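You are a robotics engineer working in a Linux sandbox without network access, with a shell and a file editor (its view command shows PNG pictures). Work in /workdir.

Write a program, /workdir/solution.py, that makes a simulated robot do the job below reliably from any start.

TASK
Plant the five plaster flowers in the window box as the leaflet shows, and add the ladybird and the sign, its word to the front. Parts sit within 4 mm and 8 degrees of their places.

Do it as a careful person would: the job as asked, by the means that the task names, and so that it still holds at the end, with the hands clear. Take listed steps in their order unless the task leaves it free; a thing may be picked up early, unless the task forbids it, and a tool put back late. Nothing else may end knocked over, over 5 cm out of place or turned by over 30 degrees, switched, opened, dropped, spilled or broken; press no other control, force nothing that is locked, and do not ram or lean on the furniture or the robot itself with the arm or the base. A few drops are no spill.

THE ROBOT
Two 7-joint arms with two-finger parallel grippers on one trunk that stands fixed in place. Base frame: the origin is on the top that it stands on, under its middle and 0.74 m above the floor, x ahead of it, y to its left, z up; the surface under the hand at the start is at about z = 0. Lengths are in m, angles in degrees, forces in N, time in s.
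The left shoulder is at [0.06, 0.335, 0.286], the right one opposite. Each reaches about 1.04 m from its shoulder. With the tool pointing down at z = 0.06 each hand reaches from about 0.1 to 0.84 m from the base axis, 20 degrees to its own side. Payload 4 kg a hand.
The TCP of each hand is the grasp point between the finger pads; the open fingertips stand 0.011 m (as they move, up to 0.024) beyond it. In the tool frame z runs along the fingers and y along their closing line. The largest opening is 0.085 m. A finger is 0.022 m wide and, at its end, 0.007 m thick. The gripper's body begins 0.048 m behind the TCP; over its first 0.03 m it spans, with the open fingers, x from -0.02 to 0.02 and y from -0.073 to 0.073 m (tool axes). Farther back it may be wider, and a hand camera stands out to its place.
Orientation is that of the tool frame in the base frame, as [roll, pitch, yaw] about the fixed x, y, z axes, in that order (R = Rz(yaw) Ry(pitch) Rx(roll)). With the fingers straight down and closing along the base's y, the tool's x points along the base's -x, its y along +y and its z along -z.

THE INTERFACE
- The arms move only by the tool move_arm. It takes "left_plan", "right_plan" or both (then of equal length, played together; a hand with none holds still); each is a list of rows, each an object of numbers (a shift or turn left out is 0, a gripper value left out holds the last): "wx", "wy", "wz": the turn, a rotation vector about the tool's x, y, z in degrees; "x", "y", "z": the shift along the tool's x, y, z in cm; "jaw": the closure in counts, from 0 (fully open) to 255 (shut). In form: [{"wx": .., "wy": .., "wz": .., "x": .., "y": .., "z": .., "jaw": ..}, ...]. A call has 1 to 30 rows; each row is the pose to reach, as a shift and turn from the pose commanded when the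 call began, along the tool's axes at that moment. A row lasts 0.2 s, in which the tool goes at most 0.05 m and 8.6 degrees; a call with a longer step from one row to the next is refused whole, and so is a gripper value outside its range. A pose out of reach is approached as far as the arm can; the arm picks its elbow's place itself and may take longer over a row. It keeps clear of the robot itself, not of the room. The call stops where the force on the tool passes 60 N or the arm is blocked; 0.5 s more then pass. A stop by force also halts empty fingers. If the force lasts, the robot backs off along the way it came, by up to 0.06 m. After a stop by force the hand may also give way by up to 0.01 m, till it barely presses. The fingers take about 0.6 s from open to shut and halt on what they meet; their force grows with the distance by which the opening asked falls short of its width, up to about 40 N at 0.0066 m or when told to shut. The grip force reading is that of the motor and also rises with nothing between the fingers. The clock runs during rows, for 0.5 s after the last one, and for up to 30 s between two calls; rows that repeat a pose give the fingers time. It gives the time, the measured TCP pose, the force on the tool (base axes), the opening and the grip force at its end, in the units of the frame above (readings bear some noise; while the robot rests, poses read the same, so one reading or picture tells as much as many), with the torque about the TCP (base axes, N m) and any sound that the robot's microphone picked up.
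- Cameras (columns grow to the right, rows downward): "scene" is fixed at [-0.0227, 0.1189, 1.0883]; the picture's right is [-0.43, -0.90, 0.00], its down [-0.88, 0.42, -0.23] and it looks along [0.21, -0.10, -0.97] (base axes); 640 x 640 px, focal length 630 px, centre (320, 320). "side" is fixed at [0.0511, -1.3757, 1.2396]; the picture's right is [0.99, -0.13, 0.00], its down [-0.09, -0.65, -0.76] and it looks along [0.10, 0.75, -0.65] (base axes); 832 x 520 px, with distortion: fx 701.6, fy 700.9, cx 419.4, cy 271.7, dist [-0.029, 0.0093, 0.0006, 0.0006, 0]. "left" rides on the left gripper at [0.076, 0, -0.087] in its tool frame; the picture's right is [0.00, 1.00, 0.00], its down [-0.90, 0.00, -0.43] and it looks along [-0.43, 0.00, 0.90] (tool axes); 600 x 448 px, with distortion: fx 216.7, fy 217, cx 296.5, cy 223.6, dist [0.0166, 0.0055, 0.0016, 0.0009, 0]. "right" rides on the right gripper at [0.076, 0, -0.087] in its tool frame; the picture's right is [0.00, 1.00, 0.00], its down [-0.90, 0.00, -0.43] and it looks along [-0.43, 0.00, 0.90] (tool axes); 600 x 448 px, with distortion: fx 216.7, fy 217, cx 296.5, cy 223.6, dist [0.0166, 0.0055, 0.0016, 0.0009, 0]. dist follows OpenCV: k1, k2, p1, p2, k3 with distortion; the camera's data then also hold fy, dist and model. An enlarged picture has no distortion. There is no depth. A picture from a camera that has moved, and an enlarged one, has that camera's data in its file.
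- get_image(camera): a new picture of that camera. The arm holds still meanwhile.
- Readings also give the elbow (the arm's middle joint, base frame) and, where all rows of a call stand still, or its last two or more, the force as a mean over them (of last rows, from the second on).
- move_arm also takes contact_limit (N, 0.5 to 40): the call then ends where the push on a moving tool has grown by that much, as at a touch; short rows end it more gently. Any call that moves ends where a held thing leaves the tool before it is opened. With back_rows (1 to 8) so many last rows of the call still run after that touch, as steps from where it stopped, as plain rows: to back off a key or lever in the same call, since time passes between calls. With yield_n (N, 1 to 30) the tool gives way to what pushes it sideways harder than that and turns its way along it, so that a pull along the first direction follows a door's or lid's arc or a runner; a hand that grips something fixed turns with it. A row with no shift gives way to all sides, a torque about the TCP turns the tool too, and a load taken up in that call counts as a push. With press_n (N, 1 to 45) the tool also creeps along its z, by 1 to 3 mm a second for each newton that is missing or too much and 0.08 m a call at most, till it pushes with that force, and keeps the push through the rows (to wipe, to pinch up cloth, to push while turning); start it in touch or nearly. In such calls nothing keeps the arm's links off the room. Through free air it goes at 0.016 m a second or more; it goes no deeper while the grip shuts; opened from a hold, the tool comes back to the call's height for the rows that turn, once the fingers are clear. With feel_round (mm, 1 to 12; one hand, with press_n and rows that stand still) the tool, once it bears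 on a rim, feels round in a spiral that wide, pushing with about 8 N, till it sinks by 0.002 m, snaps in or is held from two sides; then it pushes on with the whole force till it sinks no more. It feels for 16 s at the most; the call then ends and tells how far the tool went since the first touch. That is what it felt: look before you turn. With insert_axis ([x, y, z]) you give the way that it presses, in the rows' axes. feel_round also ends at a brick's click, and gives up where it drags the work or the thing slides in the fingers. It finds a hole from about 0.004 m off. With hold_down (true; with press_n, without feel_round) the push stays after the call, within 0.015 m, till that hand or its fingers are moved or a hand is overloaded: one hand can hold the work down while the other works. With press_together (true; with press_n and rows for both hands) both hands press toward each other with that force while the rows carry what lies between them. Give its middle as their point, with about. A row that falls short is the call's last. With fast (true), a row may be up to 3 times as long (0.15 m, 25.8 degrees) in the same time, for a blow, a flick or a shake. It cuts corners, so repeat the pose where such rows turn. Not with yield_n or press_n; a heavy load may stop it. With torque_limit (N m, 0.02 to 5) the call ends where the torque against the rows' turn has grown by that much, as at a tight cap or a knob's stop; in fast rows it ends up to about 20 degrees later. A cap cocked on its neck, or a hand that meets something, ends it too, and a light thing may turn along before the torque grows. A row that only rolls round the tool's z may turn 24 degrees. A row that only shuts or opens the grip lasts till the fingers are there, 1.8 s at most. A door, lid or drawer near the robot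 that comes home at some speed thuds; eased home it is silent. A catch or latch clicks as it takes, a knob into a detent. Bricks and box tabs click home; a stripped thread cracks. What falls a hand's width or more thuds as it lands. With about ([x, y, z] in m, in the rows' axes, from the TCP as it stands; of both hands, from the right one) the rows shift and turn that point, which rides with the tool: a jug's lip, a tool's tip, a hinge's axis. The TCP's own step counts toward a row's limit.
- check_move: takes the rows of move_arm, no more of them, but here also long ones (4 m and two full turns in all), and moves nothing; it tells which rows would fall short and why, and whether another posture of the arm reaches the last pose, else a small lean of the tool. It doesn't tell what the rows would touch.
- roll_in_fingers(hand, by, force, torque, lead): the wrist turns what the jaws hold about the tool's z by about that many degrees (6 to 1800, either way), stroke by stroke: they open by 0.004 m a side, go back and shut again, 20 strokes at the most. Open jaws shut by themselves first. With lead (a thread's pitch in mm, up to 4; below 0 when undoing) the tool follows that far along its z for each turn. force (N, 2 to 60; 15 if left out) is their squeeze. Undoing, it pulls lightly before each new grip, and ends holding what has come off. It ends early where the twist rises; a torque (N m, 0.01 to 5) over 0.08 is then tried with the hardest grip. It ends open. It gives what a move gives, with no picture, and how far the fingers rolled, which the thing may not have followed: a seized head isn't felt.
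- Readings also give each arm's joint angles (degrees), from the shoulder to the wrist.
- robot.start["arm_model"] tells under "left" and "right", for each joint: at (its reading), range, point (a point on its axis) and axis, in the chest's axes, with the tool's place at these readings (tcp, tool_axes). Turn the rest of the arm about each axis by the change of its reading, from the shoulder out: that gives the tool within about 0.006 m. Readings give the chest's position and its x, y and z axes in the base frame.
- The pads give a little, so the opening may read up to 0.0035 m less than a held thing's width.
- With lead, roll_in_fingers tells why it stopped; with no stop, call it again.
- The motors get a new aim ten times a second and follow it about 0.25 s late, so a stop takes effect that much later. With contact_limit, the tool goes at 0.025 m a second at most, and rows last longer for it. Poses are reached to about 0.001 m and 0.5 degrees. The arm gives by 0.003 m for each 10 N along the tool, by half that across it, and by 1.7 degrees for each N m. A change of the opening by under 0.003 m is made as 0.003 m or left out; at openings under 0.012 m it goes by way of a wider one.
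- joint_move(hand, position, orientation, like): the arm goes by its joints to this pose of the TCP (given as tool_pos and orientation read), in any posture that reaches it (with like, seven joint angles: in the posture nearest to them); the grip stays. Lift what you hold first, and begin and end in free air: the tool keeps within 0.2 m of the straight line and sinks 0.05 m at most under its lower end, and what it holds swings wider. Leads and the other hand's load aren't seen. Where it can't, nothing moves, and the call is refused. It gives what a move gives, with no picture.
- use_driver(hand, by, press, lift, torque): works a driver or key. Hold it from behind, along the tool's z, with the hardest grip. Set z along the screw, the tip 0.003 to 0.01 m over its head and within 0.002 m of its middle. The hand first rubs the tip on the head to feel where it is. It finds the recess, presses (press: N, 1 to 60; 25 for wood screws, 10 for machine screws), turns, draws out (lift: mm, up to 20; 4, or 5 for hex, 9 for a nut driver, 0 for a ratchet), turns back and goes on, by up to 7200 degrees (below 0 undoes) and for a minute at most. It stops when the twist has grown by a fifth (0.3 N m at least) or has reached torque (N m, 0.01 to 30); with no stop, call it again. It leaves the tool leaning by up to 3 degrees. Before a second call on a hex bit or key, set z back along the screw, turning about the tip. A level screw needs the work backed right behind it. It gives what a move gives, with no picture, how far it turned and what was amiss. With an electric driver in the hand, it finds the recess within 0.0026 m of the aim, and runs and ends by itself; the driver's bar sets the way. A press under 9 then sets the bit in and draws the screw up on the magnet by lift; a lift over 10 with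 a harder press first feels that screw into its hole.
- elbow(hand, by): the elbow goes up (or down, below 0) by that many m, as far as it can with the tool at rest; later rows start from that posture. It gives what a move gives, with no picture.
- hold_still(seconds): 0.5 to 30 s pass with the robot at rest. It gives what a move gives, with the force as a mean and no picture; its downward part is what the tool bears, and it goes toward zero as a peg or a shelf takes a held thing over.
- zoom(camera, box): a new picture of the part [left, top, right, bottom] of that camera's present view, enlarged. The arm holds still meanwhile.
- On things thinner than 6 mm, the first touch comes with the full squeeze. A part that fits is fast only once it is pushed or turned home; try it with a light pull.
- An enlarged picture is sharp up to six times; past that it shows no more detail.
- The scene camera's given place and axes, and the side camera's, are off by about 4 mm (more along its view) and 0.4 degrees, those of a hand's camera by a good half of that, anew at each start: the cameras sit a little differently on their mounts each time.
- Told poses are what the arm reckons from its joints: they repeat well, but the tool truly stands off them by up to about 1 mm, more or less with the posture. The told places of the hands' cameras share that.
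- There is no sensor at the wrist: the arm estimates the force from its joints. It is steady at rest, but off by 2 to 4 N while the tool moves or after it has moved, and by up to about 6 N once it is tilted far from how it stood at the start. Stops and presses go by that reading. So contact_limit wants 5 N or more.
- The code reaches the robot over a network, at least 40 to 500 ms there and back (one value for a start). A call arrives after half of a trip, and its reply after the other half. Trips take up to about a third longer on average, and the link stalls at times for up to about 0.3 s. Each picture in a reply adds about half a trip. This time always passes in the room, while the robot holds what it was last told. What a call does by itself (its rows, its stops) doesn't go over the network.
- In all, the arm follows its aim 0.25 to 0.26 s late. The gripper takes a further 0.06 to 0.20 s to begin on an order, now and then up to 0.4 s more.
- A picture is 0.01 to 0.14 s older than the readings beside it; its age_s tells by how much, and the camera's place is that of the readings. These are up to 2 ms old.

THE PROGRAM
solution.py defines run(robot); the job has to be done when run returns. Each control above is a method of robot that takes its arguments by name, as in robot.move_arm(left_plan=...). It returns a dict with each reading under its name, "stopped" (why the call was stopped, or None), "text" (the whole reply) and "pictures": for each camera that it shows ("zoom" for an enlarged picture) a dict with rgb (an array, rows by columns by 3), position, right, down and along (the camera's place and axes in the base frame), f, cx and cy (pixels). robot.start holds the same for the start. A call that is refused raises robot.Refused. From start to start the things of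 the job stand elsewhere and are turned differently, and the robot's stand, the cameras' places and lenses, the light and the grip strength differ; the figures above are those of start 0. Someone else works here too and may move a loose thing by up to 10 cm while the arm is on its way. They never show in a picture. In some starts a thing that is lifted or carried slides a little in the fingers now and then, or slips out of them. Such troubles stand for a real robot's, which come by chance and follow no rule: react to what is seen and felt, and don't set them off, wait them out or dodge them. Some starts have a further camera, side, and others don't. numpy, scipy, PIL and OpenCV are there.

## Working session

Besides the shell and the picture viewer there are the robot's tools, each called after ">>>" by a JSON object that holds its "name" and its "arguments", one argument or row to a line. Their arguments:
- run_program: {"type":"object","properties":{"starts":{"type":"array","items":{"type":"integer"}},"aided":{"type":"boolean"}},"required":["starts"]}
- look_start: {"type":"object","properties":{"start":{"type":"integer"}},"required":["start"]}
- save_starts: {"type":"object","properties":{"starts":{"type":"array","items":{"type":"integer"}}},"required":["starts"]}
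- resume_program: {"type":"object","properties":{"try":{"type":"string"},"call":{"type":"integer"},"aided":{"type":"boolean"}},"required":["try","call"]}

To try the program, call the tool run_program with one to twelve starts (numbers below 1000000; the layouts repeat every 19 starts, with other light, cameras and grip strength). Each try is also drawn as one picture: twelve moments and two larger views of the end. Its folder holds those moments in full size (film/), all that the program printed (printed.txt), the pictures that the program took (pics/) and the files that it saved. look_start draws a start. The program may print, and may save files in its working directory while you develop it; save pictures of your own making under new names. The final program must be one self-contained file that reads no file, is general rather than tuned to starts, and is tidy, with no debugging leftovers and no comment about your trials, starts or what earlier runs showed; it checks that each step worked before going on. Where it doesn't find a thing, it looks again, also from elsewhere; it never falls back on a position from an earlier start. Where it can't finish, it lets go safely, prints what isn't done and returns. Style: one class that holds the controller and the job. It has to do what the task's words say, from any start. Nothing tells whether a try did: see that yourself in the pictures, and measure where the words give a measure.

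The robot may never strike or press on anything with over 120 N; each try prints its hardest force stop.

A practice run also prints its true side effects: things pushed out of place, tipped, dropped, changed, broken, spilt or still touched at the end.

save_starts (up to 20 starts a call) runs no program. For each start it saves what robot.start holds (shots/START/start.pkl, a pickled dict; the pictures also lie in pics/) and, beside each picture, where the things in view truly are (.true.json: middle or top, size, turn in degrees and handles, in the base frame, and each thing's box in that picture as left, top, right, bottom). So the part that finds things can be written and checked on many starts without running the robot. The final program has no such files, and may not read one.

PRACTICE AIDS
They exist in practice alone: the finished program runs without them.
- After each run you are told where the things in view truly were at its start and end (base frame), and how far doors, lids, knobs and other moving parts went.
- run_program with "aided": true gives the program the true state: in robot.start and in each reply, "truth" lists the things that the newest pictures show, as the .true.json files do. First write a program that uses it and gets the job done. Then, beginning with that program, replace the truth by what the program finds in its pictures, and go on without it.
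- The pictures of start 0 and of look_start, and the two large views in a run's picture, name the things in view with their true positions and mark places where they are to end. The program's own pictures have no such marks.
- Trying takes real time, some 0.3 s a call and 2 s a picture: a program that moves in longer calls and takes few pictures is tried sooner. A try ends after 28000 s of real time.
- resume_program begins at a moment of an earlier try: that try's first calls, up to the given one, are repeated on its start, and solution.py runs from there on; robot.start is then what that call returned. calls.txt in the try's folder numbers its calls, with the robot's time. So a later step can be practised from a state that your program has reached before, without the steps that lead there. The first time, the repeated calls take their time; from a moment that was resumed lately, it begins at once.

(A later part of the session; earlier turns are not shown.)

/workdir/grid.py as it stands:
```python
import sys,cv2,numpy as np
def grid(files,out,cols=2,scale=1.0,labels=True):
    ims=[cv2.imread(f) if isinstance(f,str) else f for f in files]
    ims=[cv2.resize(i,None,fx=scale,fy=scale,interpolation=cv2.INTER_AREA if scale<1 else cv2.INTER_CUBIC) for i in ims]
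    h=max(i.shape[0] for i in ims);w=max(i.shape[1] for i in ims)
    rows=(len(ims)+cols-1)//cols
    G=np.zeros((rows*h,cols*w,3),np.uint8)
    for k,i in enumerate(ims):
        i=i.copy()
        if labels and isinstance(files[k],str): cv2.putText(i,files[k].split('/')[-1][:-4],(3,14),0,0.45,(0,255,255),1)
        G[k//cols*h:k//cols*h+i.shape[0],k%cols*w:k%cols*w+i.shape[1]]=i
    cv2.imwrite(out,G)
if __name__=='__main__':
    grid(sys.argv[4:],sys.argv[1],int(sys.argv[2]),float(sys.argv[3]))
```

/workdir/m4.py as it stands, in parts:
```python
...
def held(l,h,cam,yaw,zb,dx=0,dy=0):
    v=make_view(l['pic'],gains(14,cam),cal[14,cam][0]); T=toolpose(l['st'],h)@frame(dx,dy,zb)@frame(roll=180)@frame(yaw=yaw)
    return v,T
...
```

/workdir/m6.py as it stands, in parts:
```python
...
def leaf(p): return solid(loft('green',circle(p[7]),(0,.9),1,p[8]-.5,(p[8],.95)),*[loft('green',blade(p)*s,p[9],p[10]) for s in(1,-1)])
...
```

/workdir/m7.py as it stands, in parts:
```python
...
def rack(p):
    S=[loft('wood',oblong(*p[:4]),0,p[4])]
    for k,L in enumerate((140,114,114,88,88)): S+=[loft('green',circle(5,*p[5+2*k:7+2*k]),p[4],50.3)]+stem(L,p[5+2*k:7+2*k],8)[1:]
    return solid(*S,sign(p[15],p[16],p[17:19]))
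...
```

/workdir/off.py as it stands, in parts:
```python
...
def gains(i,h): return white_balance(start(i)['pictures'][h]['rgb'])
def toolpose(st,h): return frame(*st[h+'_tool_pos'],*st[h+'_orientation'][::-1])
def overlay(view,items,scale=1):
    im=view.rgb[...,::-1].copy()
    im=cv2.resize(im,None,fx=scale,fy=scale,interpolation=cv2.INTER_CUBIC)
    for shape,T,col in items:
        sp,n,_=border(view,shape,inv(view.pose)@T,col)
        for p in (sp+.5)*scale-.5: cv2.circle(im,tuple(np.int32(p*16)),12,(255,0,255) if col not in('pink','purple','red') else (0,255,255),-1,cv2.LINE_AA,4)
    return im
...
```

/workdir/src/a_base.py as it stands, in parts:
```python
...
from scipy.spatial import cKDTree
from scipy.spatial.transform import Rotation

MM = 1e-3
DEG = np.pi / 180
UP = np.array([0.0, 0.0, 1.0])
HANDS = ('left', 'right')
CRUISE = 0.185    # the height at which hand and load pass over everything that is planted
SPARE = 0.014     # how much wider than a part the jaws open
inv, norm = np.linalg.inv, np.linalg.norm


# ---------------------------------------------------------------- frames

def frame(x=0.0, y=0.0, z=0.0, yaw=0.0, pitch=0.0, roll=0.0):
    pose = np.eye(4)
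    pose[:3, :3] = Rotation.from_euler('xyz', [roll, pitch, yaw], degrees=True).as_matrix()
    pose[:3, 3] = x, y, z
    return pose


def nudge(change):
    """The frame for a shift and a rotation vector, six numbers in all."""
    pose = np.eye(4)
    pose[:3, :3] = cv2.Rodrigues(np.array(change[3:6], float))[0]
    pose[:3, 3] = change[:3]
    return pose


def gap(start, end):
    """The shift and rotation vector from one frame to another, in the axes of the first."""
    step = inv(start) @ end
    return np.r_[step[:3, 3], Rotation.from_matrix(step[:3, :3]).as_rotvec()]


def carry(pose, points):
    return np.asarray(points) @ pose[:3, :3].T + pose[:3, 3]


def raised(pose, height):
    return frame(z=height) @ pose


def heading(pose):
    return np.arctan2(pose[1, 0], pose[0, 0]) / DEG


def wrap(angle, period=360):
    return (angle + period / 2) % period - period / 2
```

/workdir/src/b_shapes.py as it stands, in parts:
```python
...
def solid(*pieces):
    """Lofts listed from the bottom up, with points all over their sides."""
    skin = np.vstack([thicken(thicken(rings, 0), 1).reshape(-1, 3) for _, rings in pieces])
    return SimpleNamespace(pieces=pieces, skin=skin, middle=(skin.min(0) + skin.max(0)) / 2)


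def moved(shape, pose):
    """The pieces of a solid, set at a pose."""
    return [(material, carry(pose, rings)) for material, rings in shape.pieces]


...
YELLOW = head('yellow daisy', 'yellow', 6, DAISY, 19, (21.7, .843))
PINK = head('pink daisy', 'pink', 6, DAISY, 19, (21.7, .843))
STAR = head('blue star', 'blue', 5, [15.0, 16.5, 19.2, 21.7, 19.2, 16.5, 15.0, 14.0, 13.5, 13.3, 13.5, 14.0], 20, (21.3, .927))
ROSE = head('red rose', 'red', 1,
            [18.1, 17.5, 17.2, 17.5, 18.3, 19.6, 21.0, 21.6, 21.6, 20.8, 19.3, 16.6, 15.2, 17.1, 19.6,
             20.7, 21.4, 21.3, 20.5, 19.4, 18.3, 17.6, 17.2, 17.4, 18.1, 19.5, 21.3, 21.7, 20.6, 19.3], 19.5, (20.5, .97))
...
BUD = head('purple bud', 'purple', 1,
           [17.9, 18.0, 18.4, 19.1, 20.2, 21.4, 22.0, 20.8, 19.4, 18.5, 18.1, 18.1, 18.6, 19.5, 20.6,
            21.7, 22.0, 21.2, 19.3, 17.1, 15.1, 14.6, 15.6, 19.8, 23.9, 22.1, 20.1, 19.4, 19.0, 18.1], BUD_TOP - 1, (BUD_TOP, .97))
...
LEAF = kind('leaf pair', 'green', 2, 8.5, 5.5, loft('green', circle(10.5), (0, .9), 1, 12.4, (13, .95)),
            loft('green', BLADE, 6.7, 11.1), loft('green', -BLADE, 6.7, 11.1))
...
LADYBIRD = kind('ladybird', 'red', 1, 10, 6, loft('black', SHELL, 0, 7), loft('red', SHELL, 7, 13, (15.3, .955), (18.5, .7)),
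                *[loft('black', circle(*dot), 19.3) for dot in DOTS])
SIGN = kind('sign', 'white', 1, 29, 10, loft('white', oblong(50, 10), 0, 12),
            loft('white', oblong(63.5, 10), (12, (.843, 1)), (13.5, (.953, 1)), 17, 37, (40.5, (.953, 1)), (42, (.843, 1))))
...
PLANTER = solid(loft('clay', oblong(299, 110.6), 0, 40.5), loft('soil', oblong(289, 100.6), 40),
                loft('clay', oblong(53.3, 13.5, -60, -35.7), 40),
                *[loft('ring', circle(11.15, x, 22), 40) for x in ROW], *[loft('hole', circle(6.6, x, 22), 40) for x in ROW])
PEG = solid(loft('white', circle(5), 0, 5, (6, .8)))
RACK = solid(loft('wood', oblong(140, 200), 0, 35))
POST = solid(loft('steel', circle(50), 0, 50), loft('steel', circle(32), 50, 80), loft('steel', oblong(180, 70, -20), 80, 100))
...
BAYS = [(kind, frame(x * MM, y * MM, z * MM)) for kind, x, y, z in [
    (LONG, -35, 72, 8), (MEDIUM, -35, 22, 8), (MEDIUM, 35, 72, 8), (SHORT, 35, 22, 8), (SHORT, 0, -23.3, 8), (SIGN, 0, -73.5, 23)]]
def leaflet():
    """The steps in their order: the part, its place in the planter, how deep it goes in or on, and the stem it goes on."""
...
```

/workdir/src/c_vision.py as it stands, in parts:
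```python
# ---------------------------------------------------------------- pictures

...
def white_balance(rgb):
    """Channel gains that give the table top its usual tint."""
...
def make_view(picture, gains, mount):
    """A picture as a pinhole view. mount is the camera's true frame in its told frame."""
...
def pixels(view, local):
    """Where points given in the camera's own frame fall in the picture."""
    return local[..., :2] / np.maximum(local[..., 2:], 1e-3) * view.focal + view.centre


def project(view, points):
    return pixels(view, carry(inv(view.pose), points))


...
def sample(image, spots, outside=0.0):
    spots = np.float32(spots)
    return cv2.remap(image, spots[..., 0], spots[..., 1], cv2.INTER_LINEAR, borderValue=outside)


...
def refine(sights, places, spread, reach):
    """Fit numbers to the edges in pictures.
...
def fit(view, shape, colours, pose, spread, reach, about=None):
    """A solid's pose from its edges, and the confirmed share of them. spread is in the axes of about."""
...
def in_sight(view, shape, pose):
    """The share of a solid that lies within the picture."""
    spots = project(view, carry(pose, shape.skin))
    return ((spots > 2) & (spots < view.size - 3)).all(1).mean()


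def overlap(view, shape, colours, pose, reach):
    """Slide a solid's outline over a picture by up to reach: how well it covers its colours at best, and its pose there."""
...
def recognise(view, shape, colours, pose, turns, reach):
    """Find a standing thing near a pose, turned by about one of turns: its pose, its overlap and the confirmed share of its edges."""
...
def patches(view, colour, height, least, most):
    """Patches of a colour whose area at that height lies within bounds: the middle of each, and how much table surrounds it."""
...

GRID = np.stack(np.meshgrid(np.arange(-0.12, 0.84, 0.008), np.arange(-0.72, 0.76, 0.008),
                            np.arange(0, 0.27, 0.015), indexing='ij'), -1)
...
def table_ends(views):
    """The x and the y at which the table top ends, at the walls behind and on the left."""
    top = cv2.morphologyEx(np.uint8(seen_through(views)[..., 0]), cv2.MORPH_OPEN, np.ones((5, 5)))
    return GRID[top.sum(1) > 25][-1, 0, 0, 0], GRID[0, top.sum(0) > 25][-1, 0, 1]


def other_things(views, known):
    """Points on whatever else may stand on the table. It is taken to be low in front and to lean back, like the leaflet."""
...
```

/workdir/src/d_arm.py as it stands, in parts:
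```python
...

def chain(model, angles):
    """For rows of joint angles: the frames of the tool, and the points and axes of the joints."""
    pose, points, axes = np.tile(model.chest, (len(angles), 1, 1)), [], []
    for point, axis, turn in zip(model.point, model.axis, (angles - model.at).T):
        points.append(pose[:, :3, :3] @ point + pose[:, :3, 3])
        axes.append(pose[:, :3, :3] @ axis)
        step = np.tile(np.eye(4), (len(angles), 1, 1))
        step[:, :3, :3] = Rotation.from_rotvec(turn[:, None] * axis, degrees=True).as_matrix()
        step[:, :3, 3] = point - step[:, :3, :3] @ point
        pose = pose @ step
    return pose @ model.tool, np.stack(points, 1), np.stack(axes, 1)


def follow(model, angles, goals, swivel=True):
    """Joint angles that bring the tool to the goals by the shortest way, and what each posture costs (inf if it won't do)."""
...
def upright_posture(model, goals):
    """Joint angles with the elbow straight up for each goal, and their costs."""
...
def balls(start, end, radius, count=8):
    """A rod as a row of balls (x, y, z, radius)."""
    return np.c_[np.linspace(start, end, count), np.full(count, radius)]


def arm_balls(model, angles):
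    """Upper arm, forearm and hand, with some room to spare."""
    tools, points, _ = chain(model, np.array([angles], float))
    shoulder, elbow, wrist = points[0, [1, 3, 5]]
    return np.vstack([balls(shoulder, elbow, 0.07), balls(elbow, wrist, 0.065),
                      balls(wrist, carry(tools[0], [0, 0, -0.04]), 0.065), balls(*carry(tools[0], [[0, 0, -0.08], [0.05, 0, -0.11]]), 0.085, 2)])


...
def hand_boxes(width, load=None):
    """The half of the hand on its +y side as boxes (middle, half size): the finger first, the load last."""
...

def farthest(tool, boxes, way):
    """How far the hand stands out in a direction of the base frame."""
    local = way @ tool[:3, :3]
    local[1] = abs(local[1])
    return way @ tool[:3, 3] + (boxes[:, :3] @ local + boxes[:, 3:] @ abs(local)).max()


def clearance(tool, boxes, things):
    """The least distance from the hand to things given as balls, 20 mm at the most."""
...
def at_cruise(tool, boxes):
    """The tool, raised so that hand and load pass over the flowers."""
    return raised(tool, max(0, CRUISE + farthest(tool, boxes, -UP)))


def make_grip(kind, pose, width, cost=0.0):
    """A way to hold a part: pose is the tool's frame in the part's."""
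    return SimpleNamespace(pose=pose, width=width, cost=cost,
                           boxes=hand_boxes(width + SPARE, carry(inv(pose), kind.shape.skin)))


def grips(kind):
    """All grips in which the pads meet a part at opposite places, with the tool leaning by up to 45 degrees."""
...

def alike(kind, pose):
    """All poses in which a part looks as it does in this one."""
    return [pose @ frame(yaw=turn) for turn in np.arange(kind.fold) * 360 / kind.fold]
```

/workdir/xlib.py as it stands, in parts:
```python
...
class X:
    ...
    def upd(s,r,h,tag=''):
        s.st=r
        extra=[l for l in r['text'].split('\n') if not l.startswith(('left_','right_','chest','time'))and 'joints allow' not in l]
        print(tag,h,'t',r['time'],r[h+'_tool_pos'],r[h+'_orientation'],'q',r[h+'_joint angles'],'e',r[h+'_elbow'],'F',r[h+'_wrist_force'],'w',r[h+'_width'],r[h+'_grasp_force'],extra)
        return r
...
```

```bash
cd /workdir && cat > src/e_job.py <<'E'
# ---------------------------------------------------------------- the controller and the job

class WindowBox:
    """Drives both arms through the leaflet. A step that fails raises RuntimeError and is tried again."""

    def __init__(self, robot):
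        self.robot, self.state = robot, robot.start
        pictures = robot.start['pictures']
        self.gains = {camera: white_balance(picture['rgb']) for camera, picture in pictures.items()}
        self.mounts = {camera: np.eye(4) for camera in pictures}
        self.views = {camera: make_view(picture, self.gains[camera], np.eye(4)) for camera, picture in pictures.items()}
        self.fixed = [camera for camera in pictures if camera not in HANDS]
        self.lenses = {hand: inv(self.tool(hand)) @ self.views[hand].told for hand in HANDS}
        self.models = {hand: arm_model(robot.start, hand) for hand in HANDS}
        self.walls = table_ends(self.views.values())
        self.steps = leaflet()
        self.planter = SimpleNamespace(name='planter', shape=PLANTER, colour='soil', pose=np.eye(4))
        self.rack = SimpleNamespace(name='rack', shape=RACK, colour='wood', pose=np.eye(4))
        self.parts = [SimpleNamespace(kind=kind, pose=bay, on=self.rack, bay=bay, detour=6) for kind, bay in BAYS]
        self.parts += [SimpleNamespace(kind=kind, pose=None, on=None, bay=None, detour=6)
                       for kind in [LADYBIRD, YELLOW, BUD, ROSE, STAR, PINK] + 5 * [LEAF]]
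        self.others = np.zeros((0, 3))
        self.hand, self.held, self.grip = 'right', None, None
        self.parked = dict.fromkeys(HANDS, False)

    # ------------------------------------------------------------ moving

    def tool(self, hand):
        return frame(*self.state[hand + '_tool_pos'], *self.state[hand + '_orientation'][::-1])

    def angles(self, hand):
        return np.array(self.state[hand + '_joint angles'], float)

    def boxes(self, hand):
        return self.grip.boxes if self.held and hand == self.hand else hand_boxes(self.state[hand + '_width'])

    def play(self, hand, poses, **options):
        """Run the tool through poses, one a row. Returns why it was stopped, if it was."""
        self.parked[hand] = False
        for first in range(0, len(poses), 20):
            part = list(poses[first:first + 20])
            changes = [gap(self.tool(hand), pose) for pose in part + part[-1:]]
            rows = [dict(zip(('x', 'y', 'z', 'wx', 'wy', 'wz'), map(float, np.r_[100 * change[:3], change[3:] / DEG])))
                    for change in changes]
            self.state = self.robot.move_arm(**{hand + '_plan': rows}, **options)
            self.check_load()
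            if self.state['stopped']:
                return self.state['stopped']
        return None

    def move(self, hand, *goals, step=0.03, **options):
        """Go through goals in straight lines, and make sure that the tool got there."""
        corners = [self.tool(hand), *goals]
        stopped = self.play(hand, [pose for start, end in zip(corners, goals) for pose in line(start, end, step)], **options)
        if stopped or not close(self.tool(hand), goals[-1], 0.004, 2):
            raise RuntimeError(f'the {hand} hand did not get there ({stopped})')

    def jaws(self, hand, width):
        counts = int(np.clip(round((0.0852 - width) / 0.000334), 0, 255))
        self.state = self.robot.move_arm(**{hand + '_plan': [{'jaw': counts}]})

    def check_load(self):
        if self.held and self.state[self.hand + '_width'] < self.grip.width - 0.005:
            self.held.pose, self.held = None, None
            raise RuntimeError('it has left the fingers')

    def travel(self, hand, goal, posture):
        """Rise, and swing to a pose by the joints, as high as it takes to pass everything."""
        boxes, model, around = self.boxes(hand), self.models[hand], self.surroundings(hand, arm=self.angles(other(hand)))
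        ways = []
        for lift in (0, 0.04, 0.08, 0.12, 0.16):
            ends = np.array([raised(at_cruise(self.tool(hand), boxes), lift), raised(goal, lift)])
            angles, costs = follow(model, [self.angles(hand), posture], ends)
            path = np.linspace(*angles, 3 + int(np.ptp(angles, axis=0).max() / 6))[1:-1]
            tight = [self.tightness(hand, pose, boxes, around, each) for pose, each in zip(chain(model, path)[0], path)]
            ways.append((min(max(tight), 50) + 100 * np.isinf(costs[1]) + 5 * lift, ends, angles[1]))
            if ways[-1][0] < 1:
                break
        _, (start, end), posture = min(ways, key=lambda way: way[0])
        if not close(self.tool(hand), start, 0.005, 1):
            self.move(hand, start)
        self.parked[hand] = False
        self.state = self.robot.joint_move(
            hand=hand, position=end[:3, 3].tolist(), like=posture.tolist(),
            orientation=Rotation.from_matrix(end[:3, :3]).as_euler('xyz', degrees=True).tolist())
        self.check_load()
        if self.state['stopped']:
            raise RuntimeError(f'the {hand} arm was stopped ({self.state["stopped"]})')
        if end[2, 3] > goal[2, 3] + 0.005:
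            self.move(hand, goal)

    def parking(self, hand):
        """The pose and the posture in which an arm waits, drawn in and off to its side."""
        side = -0.2 if hand == 'right' else min(0.2, self.walls[1] - 0.47)
        pose = frame(*self.models[hand].point[0, :2] + [np.sqrt(0.28 ** 2 - side ** 2), side], 0.36, roll=180)
        return pose, upright_posture(self.models[hand], pose[None])[0][0]

    def park(self, hand):
        if not self.parked[hand]:
            self.travel(hand, *self.parking(hand))
            self.parked[hand] = True

    def visit(self, hand, x, y, yaw):
        """Hold a hand over a spot, to look from there. Tells whether it could."""
        boxes, model = self.boxes(hand), self.models[hand]
        pose = at_cruise(frame(x, y, 0.24, yaw, roll=180), boxes)
        (posture,), (cost,) = upright_posture(model, pose[None])
        if cost + self.tightness(hand, pose, boxes, self.surroundings(hand), posture) > 6:
            return False
        self.park(other(hand))
        self.travel(hand, pose, posture)
        return True

    def approach(self, route):
        """Go to where a route's end is looked at from."""
        self.park(other(route.hand))
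        if not close(self.tool(route.hand), route.near, 0.02, 15):
            self.travel(route.hand, route.high, route.postures[0])
        self.move(route.hand, route.near, step=0.02)

    def withdraw(self, route):
        self.move(route.hand, raised(self.tool(route.hand), max(0, route.entry[2, 3] - self.tool(route.hand)[2, 3])), step=0.012)
        self.move(route.hand, route.near)

    # ------------------------------------------------------------ planning

    def surroundings(self, hand, without=(), arm=None):
        """What a hand has to keep clear of, as balls: known things, tall things, and whatever else is there."""
        skins = [carry(thing.pose, thing.shape.skin) for thing in (self.planter, self.rack)] + [POST.skin]
        skins += [carry(part.pose, part.kind.shape.skin) for part in self.parts
                  if part.pose is not None and not any(part is spared for spared in (self.held, *without))]
        base = self.models[hand].point[0] * [1, 1, 0]
        tall = np.vstack([balls([0, 0, 0.1], [-0.15, 0, 0.7], 0.03, 30),
                          balls(base * [1, -1, 1], base * [1, -1, 1] + 0.3 * UP, 0.06, 12),
                          arm_balls(self.models[other(hand)], self.parking(other(hand))[1] if arm is None else arm)])
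        known = np.vstack([np.pad(np.vstack(skins), ((0, 0), (0, 1))), tall, balls(base, base + 0.3 * UP, 0.055, 15)])
        return SimpleNamespace(known=known, tall=tall, others=np.pad(self.others, ((0, 0), (0, 1))))

    def tightness(self, hand, tool, boxes, around, posture):
        """What it costs that hand and arm come near things: 0 with room to spare, inf where they would touch."""
        arm = arm_balls(self.models[hand], posture)[:16]
        least = min(clearance(tool, boxes, around.known), 0.01 - farthest(tool, boxes[1:len(HAND)], -UP),
                    (cdist(arm[:, :3], around.tall[:, :3]) - arm[:, 3:] - around.tall[:, 3]).min(),
                    *[wall - 0.005 - max(farthest(tool, boxes, way), (arm[:, :3] @ way + arm[:, 3]).max())
                      for wall, way in zip(self.walls, np.eye(3))])
        cost = sum(4 * (1 - room / 0.02) ** 2 for room in (least, clearance(tool, boxes, around.others)))
        return cost if least > 0.002 else np.inf

    def routes(self, hand, choices, places, depth, part=None, host=None):
        """The ways in which a hand can reach a part at one of the places, with one of the grips in choices."""
        found = [make_route(hand, grip, place, depth, host) for grip in choices for place in places]
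        around = self.surroundings(hand, (part, host))
        for stop in ('high', 'near', 'low'):
            if not found:
                break
            goals = np.array([getattr(route, stop) for route in found])
            if stop == 'high':
                postures, costs = upright_posture(self.models[hand], goals)
                costs += abs(postures - self.angles(hand)).max(1) / 900
            else:
                postures, costs = follow(self.models[hand], [route.postures[-1] for route in found], goals)
            for route, posture, cost in zip(found, postures, costs):
                route.postures.append(posture)
                route.cost, route.around = route.cost + cost, around
            found = [route for route in found if route.cost < np.inf]
        return found

    def crowding(self, route):
        """What the tightest spot of a route costs."""
        if route.crowding is None:
            (high, near, low), loaded = route.postures, route.grip.boxes
            bare, end = loaded[:len(HAND)], raised(route.low, early_release(route))
            route.crowding = 30 * (end[2, 3] - route.low[2, 3])
            worst = 0
            for tool, boxes, posture in [(end, bare, low), (route.entry, bare, low), (halfway(end, route.entry), bare, low),
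                                         (route.near, loaded, near), (halfway(route.entry, route.near), loaded, near),
                                         (halfway(route.near, route.high), loaded, near), (route.high, loaded, high)]:
                if worst < np.inf:
                    worst = max(worst, self.tightness(route.hand, tool, boxes, route.around, posture))
            route.crowding += worst
        return route.crowding

    def cheapest(self, plans):
        """The least cost among plans, each an extra cost and some routes, and the first route of that plan."""
        least, best = np.inf, None
        for cost, routes in sorted(((extra + sum(route.cost for route in routes), routes) for extra, routes in plans),
                                   key=lambda plan: plan[0]):
            if cost >= least:
                break
            for route in routes:
                cost += self.crowding(route) if cost < least else 0
            if cost < least:
                least, best = cost, routes[0]
        return least, best

    def goal(self, step):
        """Where a step's part belongs now."""
        return step.host.part.pose @ inv(step.host.place) @ step.place if step.host else self.planter.pose @ step.place

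    def choose(self, step):
        """The part for a step and the route to pick it up by, such that it can be planted, or else put aside first."""
        choices, plans = grips(step.kind), []
        parts = [part for part in self.parts if part.kind is step.kind and part.pose is not None
                 and not any(part is done.part for done in self.steps)]
        for hand in HANDS:
            ends = self.routes(hand, choices, alike(step.kind, self.goal(step)), step.depth, *parts[:1] if len(parts) == 1 else [None],
                               host=step.host and step.host.part)
            for part in parts:
                depth = step.depth if part.on is self.planter else 0.03 if part.on else 0.005
                for pick in self.routes(hand, choices, alike(step.kind, part.pose), depth, part,
                                        step.host.part if step.host and part.on is self.planter else None):
                    pick.part, extra = part, pick.grip.cost + 0.3 * (hand != self.hand)
                    plans += [(extra, [pick, end]) for end in ends if end.grip is pick.grip] + [(extra + part.detour, [pick])]
        route = self.cheapest(plans)[1]
        if route is None:
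            raise RuntimeError('it is out of reach' if parts else 'it is nowhere to be seen')
        return route

    # ------------------------------------------------------------ looking

    def look(self, camera, points=None):
        """A new picture, enlarged round these points if there are any."""
        if points is None:
            self.state = self.robot.get_image(camera=camera)
            self.views[camera] = make_view(self.state['pictures'][camera], self.gains[camera], self.mounts[camera])
            return self.views[camera]
        wide = self.views[camera]
        pose = self.tool(camera) @ self.lenses[camera] if camera in HANDS else wide.told
        spots = pixels(wide, carry(inv(pose @ self.mounts[camera]), points))
        middle, half = (spots.min(0) + spots.max(0)) / 2, np.ptp(spots, axis=0) / 2 + 4
        half = np.clip(half, wide.size / 14, wide.size / 2 - 1)
        middle = np.clip(middle, half, wide.size - half)
        self.state = self.robot.zoom(camera=camera, box=[int(edge) for edge in np.r_[middle - half, middle + half]])
        return make_view(self.state['pictures']['zoom'], self.gains[camera], self.mounts[camera])

    def tour(self):
        """Bring the cameras to ever new places, and name the one that is ready each time."""
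        if not self.parked[self.hand]:
            yield from [self.hand, *self.fixed]
        for hand in (self.hand, other(self.hand)):
            self.park(hand)
        yield from self.fixed
        for hand, x, y, yaws in LOOKOUTS:
            for yaw in yaws:
                if self.visit(hand, x, y, yaw):
                    yield hand

    def riders(self, thing):
        return [part for part in self.parts if part.on is thing]

    def shift(self, thing, pose):
        """Take the planter or the rack to be at a new pose, with all that is on it."""
        change, thing.pose = pose @ inv(thing.pose), pose
        for part in self.riders(thing):
            part.pose = change @ part.pose

    def assembly(self, thing):
        """The planter or the rack with all that is on it, and the colours to know it by."""
        pieces = [piece for part in sorted(self.riders(thing), key=lambda part: part.pose[2, 3] * (part.kind.fold < 24))
                  for piece in moved(part.kind.shape, inv(thing.pose) @ part.pose)]
        materials = [material for material, _ in [*thing.shape.pieces, *pieces]]
        return solid(*thing.shape.pieces, *pieces), [thing.colour] + [colour for colour in ('green', 'ring') if colour in materials][:1]

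    def spot(self, thing, views):
        """Look for the planter or the rack all over these pictures. Tells whether it was found."""
        (shape, colours), least = self.assembly(thing), 0.7
        best = None
        for view in views:
            for middle, _ in patches(view, thing.colour, thing.shape.skin[:, 2].max(), 0.006, 0.07):
                pose, cover, share = recognise(view, shape, colours, frame(*middle[:2]), range(0, 360, 8), 0.07)
                score = (cover + share / 2) * in_sight(view, shape, pose) ** 0.25
                if score > least:
                    least, best = score, pose
            if least > 0.95:
                break
        if best is not None:
            self.shift(thing, best)
        return best is not None

    def find(self, thing):
        if not any(self.spot(thing, [self.look(camera)]) for camera in self.tour()):
            raise RuntimeError(f'the {thing.name} is nowhere to be seen')

    def planter_stands(self, hand):
        """Whether the planter is still where it was."""
        before = self.planter.pose
        pose, share = fit(self.look(hand), self.assembly(self.planter)[0], ['soil'], before, [0.003, 0.003, 0, 0, 0, 0.02], 3 * MM)
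        if share < 0.3 and self.spot(self.planter, (self.look(camera) for camera in self.fixed)):
            return close(before, self.planter.pose, 0.008, 3)
        return True

    def calibrate(self, hand):
        """Fit a hand camera's mount and the planter's pose to pictures of the rings from all round. Returns the pictures."""
        for _ in range(3):
            base, start = self.models[hand].point[0], self.planter.pose
            way = carry(start, [0, 0.022, 0])[:2] - base[:2]
            x, y = base[:2] + way * np.clip(norm(way), 0.28, 0.6) / norm(way)
            yaws = np.arctan2(way[1], way[0]) / DEG + np.array([-135, -45, 45, 135])
            yaws = yaws[::-1] if self.angles(hand)[6] * self.models[hand].axis[0, 2] > 0 else yaws
            views = [self.look(hand) for yaw in yaws if self.visit(hand, x, y, yaw)]
            if len(views) > 2:
                start = max((recognise(view, PLANTER, ['soil', 'ring'], start, [0], 0.02) for view in views), key=lambda found: found[2])[0]
                change, shares = refine(
                    [(view, PLANTER, 'ring') for view in views],
                    lambda values: [inv(view.told @ nudge(values[:6])) @ start @ nudge(values[6:]) for view in views],
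                    [0.003] * 3 + [0.005] * 3 + [0.005, 0.005, 0, 0.001, 0.001, 0.02], 6 * MM)
                if sorted(shares)[-3] > 0.35:
                    self.mounts[hand] = nudge(change[:6])
                    self.shift(self.planter, start @ nudge(change[6:] * [1, 1, 0, 0, 0, 1]))
                    for view in views:
                        view.pose = view.told @ self.mounts[hand]
                    return views
            self.find(self.planter)
        raise RuntimeError(f'the {hand} camera does not make out the planter')

    def missing(self):
        return [part for part in self.parts if part.pose is None]

    def scan(self, camera):
        """Take a closer look at every patch of a missing part's colour that isn't a known thing."""
        view = self.look(camera)
        for colour in sorted({part.kind.colour for part in self.missing()}):
            for middle, table in sorted(patches(view, colour, 0.012, 2e-4, 25e-4), key=lambda patch: -patch[1]):
                kinds = {part.kind.name: part for part in self.missing() if part.kind.colour == colour}
                if not kinds or table < 0.2 or any(
                        cdist([project(view, middle)], project(view, carry(part.pose, part.kind.shape.skin))).min()
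                        < 0.018 * view.focal / norm(middle - view.pose[:3, 3])
                        for part in self.parts if part.pose is not None and part.kind.colour == colour):
                    continue
                closer = self.look(camera, middle + 0.045 * CORNERS * [1, 1, 0.3])
                for part in kinds.values():
                    pose, cover, share = recognise(closer, part.kind.shape, [colour], frame(*middle[:2]), turns(part.kind), 0.015)
                    if cover > 0.72 and share > 0.65:
                        part.pose = pose
                        self.others = self.others[norm(self.others[:, :2] - pose[:2, 3], axis=1) > 0.045]
                        break

    def search(self):
        """Look for the missing parts, from ever more places, till all are found."""
        for camera in self.tour():
            self.scan(camera)
            if not self.missing():
                return

    def survey(self):
        """Calibrate the cameras, find all the things of the job, and map what else stands about."""
        for thing in (self.planter, self.rack):
            if not self.spot(thing, self.views.values()):
                self.find(thing)
        views = self.calibrate('left') + self.calibrate('right')
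        self.park('right')
        for camera in self.fixed:
            view = self.look(camera)
            seen, _, share = recognise(view, PLANTER, ['soil', 'ring'], self.planter.pose, [0], 0.02)
            if share > 0.5:
                self.mounts[camera] = inv(view.told) @ self.planter.pose @ inv(seen) @ view.told
                view.pose = view.told @ self.mounts[camera]
            views.insert(0, view)
        self.spot(self.rack, views)
        self.map_others(views)
        self.search()
        self.map_others(views + [self.views[hand] for hand in HANDS])

    def map_others(self, views):
        known = [carry(part.pose, part.kind.shape.skin) for part in self.parts if part.pose is not None]
        known += [carry(thing.pose, thing.shape.skin * [share, share, 1])
                  for thing in (self.planter, self.rack) for share in np.linspace(0, 1, 9)]
        known += [POST.skin * share for share in (0.4, 1, 1.4)]
        known += [carry(frame(*model.point[0]), POST.pieces[0][1][0] * share) for model in self.models.values() for share in (0.2, 0.7, 1.2)]
        self.others = other_things(views, np.vstack(known))

    def measure(self, part, hand):
        """Measure a part from close by, and tell whether it is there."""
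        kind, before = part.kind, part.pose
        view = self.look(hand, carry(before, kind.shape.middle + (np.ptp(kind.shape.skin, axis=0) / 2 + [0.02, 0.02, 0]) * CORNERS))
        pose, cover, share = recognise(view, kind.shape, [kind.colour], before, turns(kind), 0.008 if part.on else 0.02)
        if kind.fold == 24:
            pose, share = fit(view, kind.shape, ['green'], pose, [0.001, 0.001, 0, 0.015, 0.015, 0], 2 * MM)
        if share < 0.55:
            return False
        if kind is SIGN and part.on is self.rack and faces_away(view, pose):
            part.pose = pose @ frame(yaw=180)
        else:
            part.pose = nearest(alike(kind, pose), before)
        return True

    def measure_load(self, view):
        """Measure how the held part sits in the fingers."""
        kind, tool = self.held.kind, self.tool(self.hand)
        pose = tool @ inv(self.grip.pose)
        pads = tool @ frame(z=carry(inv(self.grip.pose), [0, 0, kind.pivot])[2])
        sure = [0.001, 0.0005, 0.001, 0.01, 0.02, 0.03]
        best, share = fit(view, kind.shape, [kind.colour], pose, sure, 2.5 * MM, pads)
        if share < 0.6 or not close(pose, best, 0.002, 3):
            swings = np.arange(-8, 9) * (2.5 if kind.fold == 24 else 5)
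            tries = [overlap(view, kind.shape, [kind.colour], pads @ frame(pitch=swing) @ inv(pads) @ pose, 0.012) for swing in swings]
            for _, start in sorted(tries, key=lambda found: -found[0])[:3] + [(0, best)]:
                found = fit(view, kind.shape, [kind.colour], start, [0.006, 0.002, 0.006, 0.03, 0.1, 0.1], 3 * MM, pads)
                best, share = max((best, share), found, key=lambda found: found[1])
        if share < 0.35:
            raise RuntimeError('it cannot be made out in the fingers')
        self.grip = make_grip(kind, inv(best) @ tool, self.grip.width)

    def measure_place(self, view, step):
        """Where a step's part has to go, from a picture of that place; None if the place isn't there."""
        if step.host:
            host = step.host.part
            leaves = [done.part for done in self.steps if done.host is step.host and done.part]
            shape = solid(*host.kind.shape.pieces, *[piece for leaf in leaves for piece in moved(LEAF.shape, inv(host.pose) @ leaf.pose)])
            pose = overlap(view, shape, ['green'], host.pose, 0.006)[1]
            pose, share = fit(view, shape, ['green'], pose, [0.002, 0.002, 0, 0.012, 0.012, 0.04 * len(leaves)], 3 * MM)
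            if share < 0.5:
                return None
            for part in leaves + [host]:
                part.pose = pose @ inv(host.pose) @ part.pose
            host.pose = pose @ frame(yaw=heading(self.planter.pose) - heading(pose))
            return self.goal(step)
        shape, colours = self.assembly(self.planter)[0], ['soil', 'ring']
        pose = overlap(view, shape, colours, self.planter.pose, 0.008)[1]
        pose, share = fit(view, shape, colours, pose, [0.003, 0.003, 0.0007, 0.002, 0.002, 0.02], 4 * MM, pose @ step.place)
        if share < 0.4:
            return None
        self.shift(self.planter, frame(*pose[:2, 3], 0, heading(pose)))
        if step.kind is LADYBIRD:
            peg, share = fit(view, PEG, ['white'], pose @ step.place, [0.002, 0.002, 0, 0, 0, 0], 3 * MM)
            return peg if share > 0.4 else None
        return pose @ step.place

    # ------------------------------------------------------------ the job

    def fetch(self, step):
        """Pick up a part for a step."""
        route = self.choose(step)
        part, hand, before = route.part, route.hand, route.part.pose
        self.approach(route)
        self.hand = hand
        if not self.measure(part, hand):
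            if part.on:
                self.find(part.on)
            if not part.on or close(before, part.pose, 0.004, 3):
                part.pose, part.on = None, None
                self.search()
            raise RuntimeError('it is not where it was')
        if not close(before, part.pose, 0.008, 10):
            raise RuntimeError('it lies otherwise than was thought')
        route = make_route(hand, route.grip, part.pose @ inv(before) @ route.place, route.depth, route.host)
        self.jaws(hand, route.grip.width + SPARE)
        stopped = self.play(hand, line(self.tool(hand), route.entry, 0.03) + line(route.entry, route.low, 0.004), contact_limit=10)
        if not stopped:
            self.jaws(hand, route.grip.width - 0.008)
        width = self.state[hand + '_width']
        if stopped or not -0.0045 < width - route.grip.width < 0.004:
            self.jaws(hand, route.grip.width + SPARE)
            self.withdraw(route)
            raise RuntimeError('the fingers did not get hold of it')
        self.held, self.grip, part.on = part, make_grip(part.kind, inv(route.place) @ self.tool(hand), width), None
        self.withdraw(route)

    def lower(self, route):
        """Feel the held part down a route, and tell whether it got to the end."""
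        hand, early = route.hand, early_release(route)
        if self.play(hand, line(self.tool(hand), route.entry, 0.03), contact_limit=8):
            return False
        length = route.depth + ENTRY
        heights = np.r_[length - np.arange(1, 5) * 0.002, np.linspace(length - 0.008, early + 0.003, 4)[1:], early + 0.001, early]
        heights = np.r_[np.unique(heights[heights >= early])[::-1], [] if early else [-0.002, -0.004, -0.006]]
        touched = self.play(hand, [frame(*route.way * height) @ route.low for height in heights], contact_limit=8)
        short = (self.tool(hand)[:3, 3] - route.low[:3, 3]) @ route.way - early
        return abs(short) < 0.003 and bool(touched or early)

    def let_go(self, route, on):
        part, self.held = self.held, None
        part.pose, part.on = route.place, on
        self.jaws(route.hand, self.grip.width + SPARE)
        self.withdraw(route)

    def plant(self, step):
        """Put the held part in its place, and check it there."""
        part, hand, host = self.held, self.hand, step.host and step.host.part
        ends = self.routes(hand, [self.grip], alike(part.kind, self.goal(step)), step.depth, host=host)
        cost, route = self.cheapest((0, [end]) for end in ends)
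        if cost > part.detour + 1:
            return self.put_aside()
        self.approach(route)
        load = carry(self.tool(hand) @ inv(self.grip.pose), part.kind.shape.skin)
        view = self.look(hand, np.vstack([load + corner for corner in 0.008 * CORNERS]
                                         + [carry(self.goal(step), [0.04, 0.04, step.depth] * CORNERS.clip([-1, -1, 0]))]))
        self.measure_load(view)
        goal = self.measure_place(view, step)
        if goal is None:
            self.find(self.planter)
            raise RuntimeError('its place is not where it was')
        planned, route = route, make_route(hand, self.grip, nearest(alike(part.kind, goal), route.place), step.depth, host)
        if not close(planned.low, route.low, 0.012, 8):
            raise RuntimeError('it has to come in otherwise than was thought')
        if not (self.lower(route) and self.planter_stands(hand)):
            self.withdraw(route)
            raise RuntimeError('it did not go in')
        self.let_go(route, self.planter)
        part.pose = goal
        if not self.measure(part, hand):
            part.pose, part.on = None, None
            self.search()
            raise RuntimeError('it did not stay in its place')
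        if not close(goal, part.pose, 0.003, 5):
            raise RuntimeError('it does not sit right')
        step.part = part

    def put_aside(self):
        """Set the held part down: in its bay of the rack, or on a free spot that both hands reach well."""
        part, hand = self.held, self.hand
        part.detour *= 5
        if part.bay is not None:
            places, depth = alike(part.kind, self.rack.pose @ part.bay), 0.027 if part.kind.fold == 24 else 0.012
        else:
            spots = GRID[::3, ::3, 0].reshape(-1, 3)
            spots = spots[(norm(spots[:, :2] - [0.3, 0], axis=1) < 0.3) & (spots[:, 0] > 0.12)]
            around = self.surroundings(hand)
            room = cKDTree(np.vstack([around.known, around.others])[:, :2]).query(spots[:, :2])[0]
            for thing in (self.planter, self.rack):
                room[(abs(carry(inv(thing.pose), spots)) < thing.shape.skin.max(0)).all(1)] = 0
            liking = np.minimum(room, 0.085) - 0.1 * norm(spots[:, :2] - [0.3, 0], axis=1)
            places, depth = [frame(*spot, yaw) for spot in spots[np.argsort(-liking)[:8]] for yaw in range(0, 360, 30)], 0.005
        route = self.cheapest((0, [end]) for end in self.routes(hand, [self.grip], places, depth))[1]
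        if route is None:
            raise RuntimeError('there is nowhere to put it down')
        self.approach(route)
        self.lower(route)
        self.let_go(route, None if part.bay is None else self.rack)

    def carry_out(self, step):
        for _ in range(12):
            try:
                if not self.held:
                    if any(part.kind is step.kind for part in self.missing()):
                        self.search()
                    self.fetch(step)
                self.plant(step)
            except (RuntimeError, self.robot.Refused) as trouble:
                print(f'{step.kind.name}: {trouble}')
            if step.part:
                return
        if self.held:
            self.put_aside()

    def run(self):
        try:
            self.survey()
            for step in self.steps:
                if not step.host or step.host.part:
                    self.carry_out(step)
            for hand in (self.hand, other(self.hand)):
                self.park(hand)
        except (RuntimeError, self.robot.Refused) as trouble:
            print(f'Stopped: {trouble}')
        undone = [step.kind.name for step in self.steps if not step.part]
        print('Not in place: ' + ', '.join(undone) if undone else 'The window box is planted.')


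def run(robot):
    WindowBox(robot).run()
E
python - <<'E'
s=open('/workdir/src/a_base.py').read()
s=s.replace("from scipy.spatial.transform","from scipy.spatial.distance import cdist\nfrom scipy.spatial.transform")
s=s.replace("""SPARE = 0.014     # how much wider than a part the jaws open
""","""SPARE = 0.014     # how much wider than a part the jaws open
ENTRY = 0.005     # how far above its seat's mouth a part is lined up
CORNERS = np.array([[x, y, z] for x in (-1, 1) for y in (-1, 1) for z in (-1, 1)])
# Where a hand can look from: a spot and the headings of its camera's side.
LOOKOUTS = [('right', 0.3, -0.05, (0, -90, 180, 90)), ('right', 0.42, -0.3, (45, 135, -90)), ('left', 0.3, 0.1, (0, 90, 180, -90)),
            ('left', 0.36, 0.3, (0, -45, 180)), ('right', 0.12, -0.07, (45, 135)), ('left', 0.12, 0.07, (-45, -135)),
            ('right', 0.25, -0.52, (0, -90)), ('left', 0.28, 0.5, (0, 45))]
""")
s=s.replace('''def wrap(angle''','''def close(first, second, distance, angle):
    change = gap(first, second)
    return norm(change[:3]) < distance and norm(change[3:]) < angle * DEG


def nearest(poses, to):
    """The pose that is turned least against another."""
    return max(poses, key=lambda pose: np.trace(pose[:3, :3].T @ to[:3, :3]))


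def halfway(start, end):
    return start @ nudge(gap(start, end) / 2)


def line(start, end, step):
    """Poses along the straight way from one to another, without the first."""
    change = gap(start, end)
    count = int(max(norm(change[:3]) / step, norm(change[3:]) / (6 * DEG))) + 1
    return [start @ nudge(change * k / count) for k in range(1, count + 1)]


def wrap(angle''')
open('/workdir/src/a_base.py','w').write(s)

s=open('/workdir/src/d_arm.py').read()
s=s.replace('''def chain(model''','''def other(hand):
    return HANDS[hand == 'left']


def arm_model(start, hand):
    model = SimpleNamespace(**{name: np.array(values, float) for name, values in start['arm_model'][hand].items()})
    model.axis /= norm(model.axis, axis=1, keepdims=True)
    model.chest, model.tool = frame(*start['chest position']), frame(*model.tcp)
    model.tool[:3, :3] = Rotation.from_matrix(model.tool_axes.T).as_matrix()
    return model


def chain(model''')
s=s.replace('''def farthest(''','''HAND = hand_boxes(0.085)


def farthest(''')
s=s.replace('''def alike(kind''','''def make_route(hand, grip, place, depth, host):
    """The tool's way to a part at a place: from high down to near, along the fingers to entry, and straight down to low."""
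    way = place[:3, 2] if place[2, 2] > 0.99 else UP
    low = place @ grip.pose
    entry = frame(*way * (depth + ENTRY)) @ low
    near = entry @ frame(z=-0.06)
    return SimpleNamespace(hand=hand, grip=grip, place=place, depth=depth, host=host, way=way, low=low, entry=entry, near=near,
                           high=at_cruise(near, grip.boxes), postures=[], cost=0.0, crowding=None)


def early_release(route):
    """How far short of its end a route has to stop, so that the stem between the fingers keeps off the palm."""
    if route.host:
        stem = np.pad(carry(route.host.pose, route.host.kind.shape.skin), ((0, 0), (0, 1)))
        for height in np.arange(0, route.depth, 0.002):
            if clearance(raised(route.low, height), route.grip.boxes[3:len(HAND)], stem) > 0.003:
                return height
    return 0.0


def turns(kind):
    """The turns at which to try a part's outline."""
    return [0] if kind.fold == 24 else [-6, 0, 6] if kind is SIGN else np.arange(0, 360 / kind.fold, 10)


def alike(kind''')
open('/workdir/src/d_arm.py','w').write(s)

s=open('/workdir/src/c_vision.py').read()
s=s.replace('''GRID = np.stack''','''def lettering(view, pose):
    """The share of letters on that face of the sign which is turned to the camera, and whether it is taken for the front."""
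    front = carry(inv(pose), view.pose[:3, 3])[1] < 0
    x, z = np.meshgrid(np.arange(-22, 22, 0.3), np.arange(20, 34, 0.3))
    face = sample(np.float32(view.rgb[..., 1]), project(view, carry(pose, MM * np.stack([x, 0 * x + (-5 if front else 5), z], -1))))
    return (face < 0.85 * np.percentile(face, 75, axis=0)).mean(), front


def faces_away(view, pose):
    """Whether the sign's word is on the other face than this pose has it."""
    letters, front = lettering(view, pose)
    return (letters > 0.04) != front


GRID = np.stack''')
open('/workdir/src/c_vision.py','w').write(s)
E
cat > t4.py <<'E'
from off import *
cal=pickle.load(open('cal.pkl','rb'))
Rk=frame(.390,.494,0,-116)@frame(.035,-.072)
ims=[]
for run in ('005_start14','006_start14'):
  for l in load(run):
    if l['tag'] in('sign','sign_pre','rack'):
        v=make_view(l['pic'],gains(14,l['hand']),cal[14,l['hand']][0])
        p,o,s=recognise(v,SIGN.shape,['white'],Rk@BAYS[5][1],[-6,0,6],.008)
        w=carry(inv(p),v.pose[:3,3])
        print(l['tag'],gap(Rk@BAYS[5][1],p)*1e3,f'{o:.2f} {s:.2f}',lettering(v,p),w)
        ims.append(overlay(v,[(SIGN.shape,p,'white')]))
grid(ims,'v/a.png',3)
E
python t4.py
```

```text
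rack [ 0.744 -1.083 -0.     0.     0.    -3.113] 0.60 0.52 (np.float64(0.08076422058184976), np.False_) [-0.078  0.075  0.282]
sign [-0.016 -0.844 -0.     0.     0.    -2.8  ] 0.55 0.51 (np.float64(0.005500072369373281), np.False_) [-0.077  0.075  0.282]
rack [ 0.15  -1.195 -0.     0.     0.    -3.543] 0.45 0.50 (np.float64(0.02764510059342886), np.False_) [-0.001  0.153  0.283]
sign [-0.309 -1.041 -0.     0.     0.     0.57 ] 0.45 0.54 (np.float64(0.04660587639311044), np.False_) [0.    0.153 0.283]
rack [-0.321 -1.086 -0.     0.     0.    -3.645] 0.59 0.57 (np.float64(0.13923867419308147), np.False_) [0.077 0.076 0.282]
sign [-0.224 -0.891 -0.     0.     0.    -2.132] 0.55 0.59 (np.float64(0.0066579823418729195), np.False_) [0.077 0.075 0.282]
rack [ 0.061 -1.297 -0.     0.     0.    -4.988] 0.83 1.00 (np.float64(0.01548704588218266), np.False_) [0.039 0.009 0.282]
sign [ 0.041 -1.16  -0.     0.     0.    -4.025] 0.81 1.00 (np.float64(0.22492401215805471), np.False_) [0.039 0.009 0.282]
sign_pre [-0.67  -0.765  0.     0.     0.    -4.053] 0.79 0.99 (np.float64(0.28745115067303517), np.True_) [-0.076 -0.001  0.131]
```

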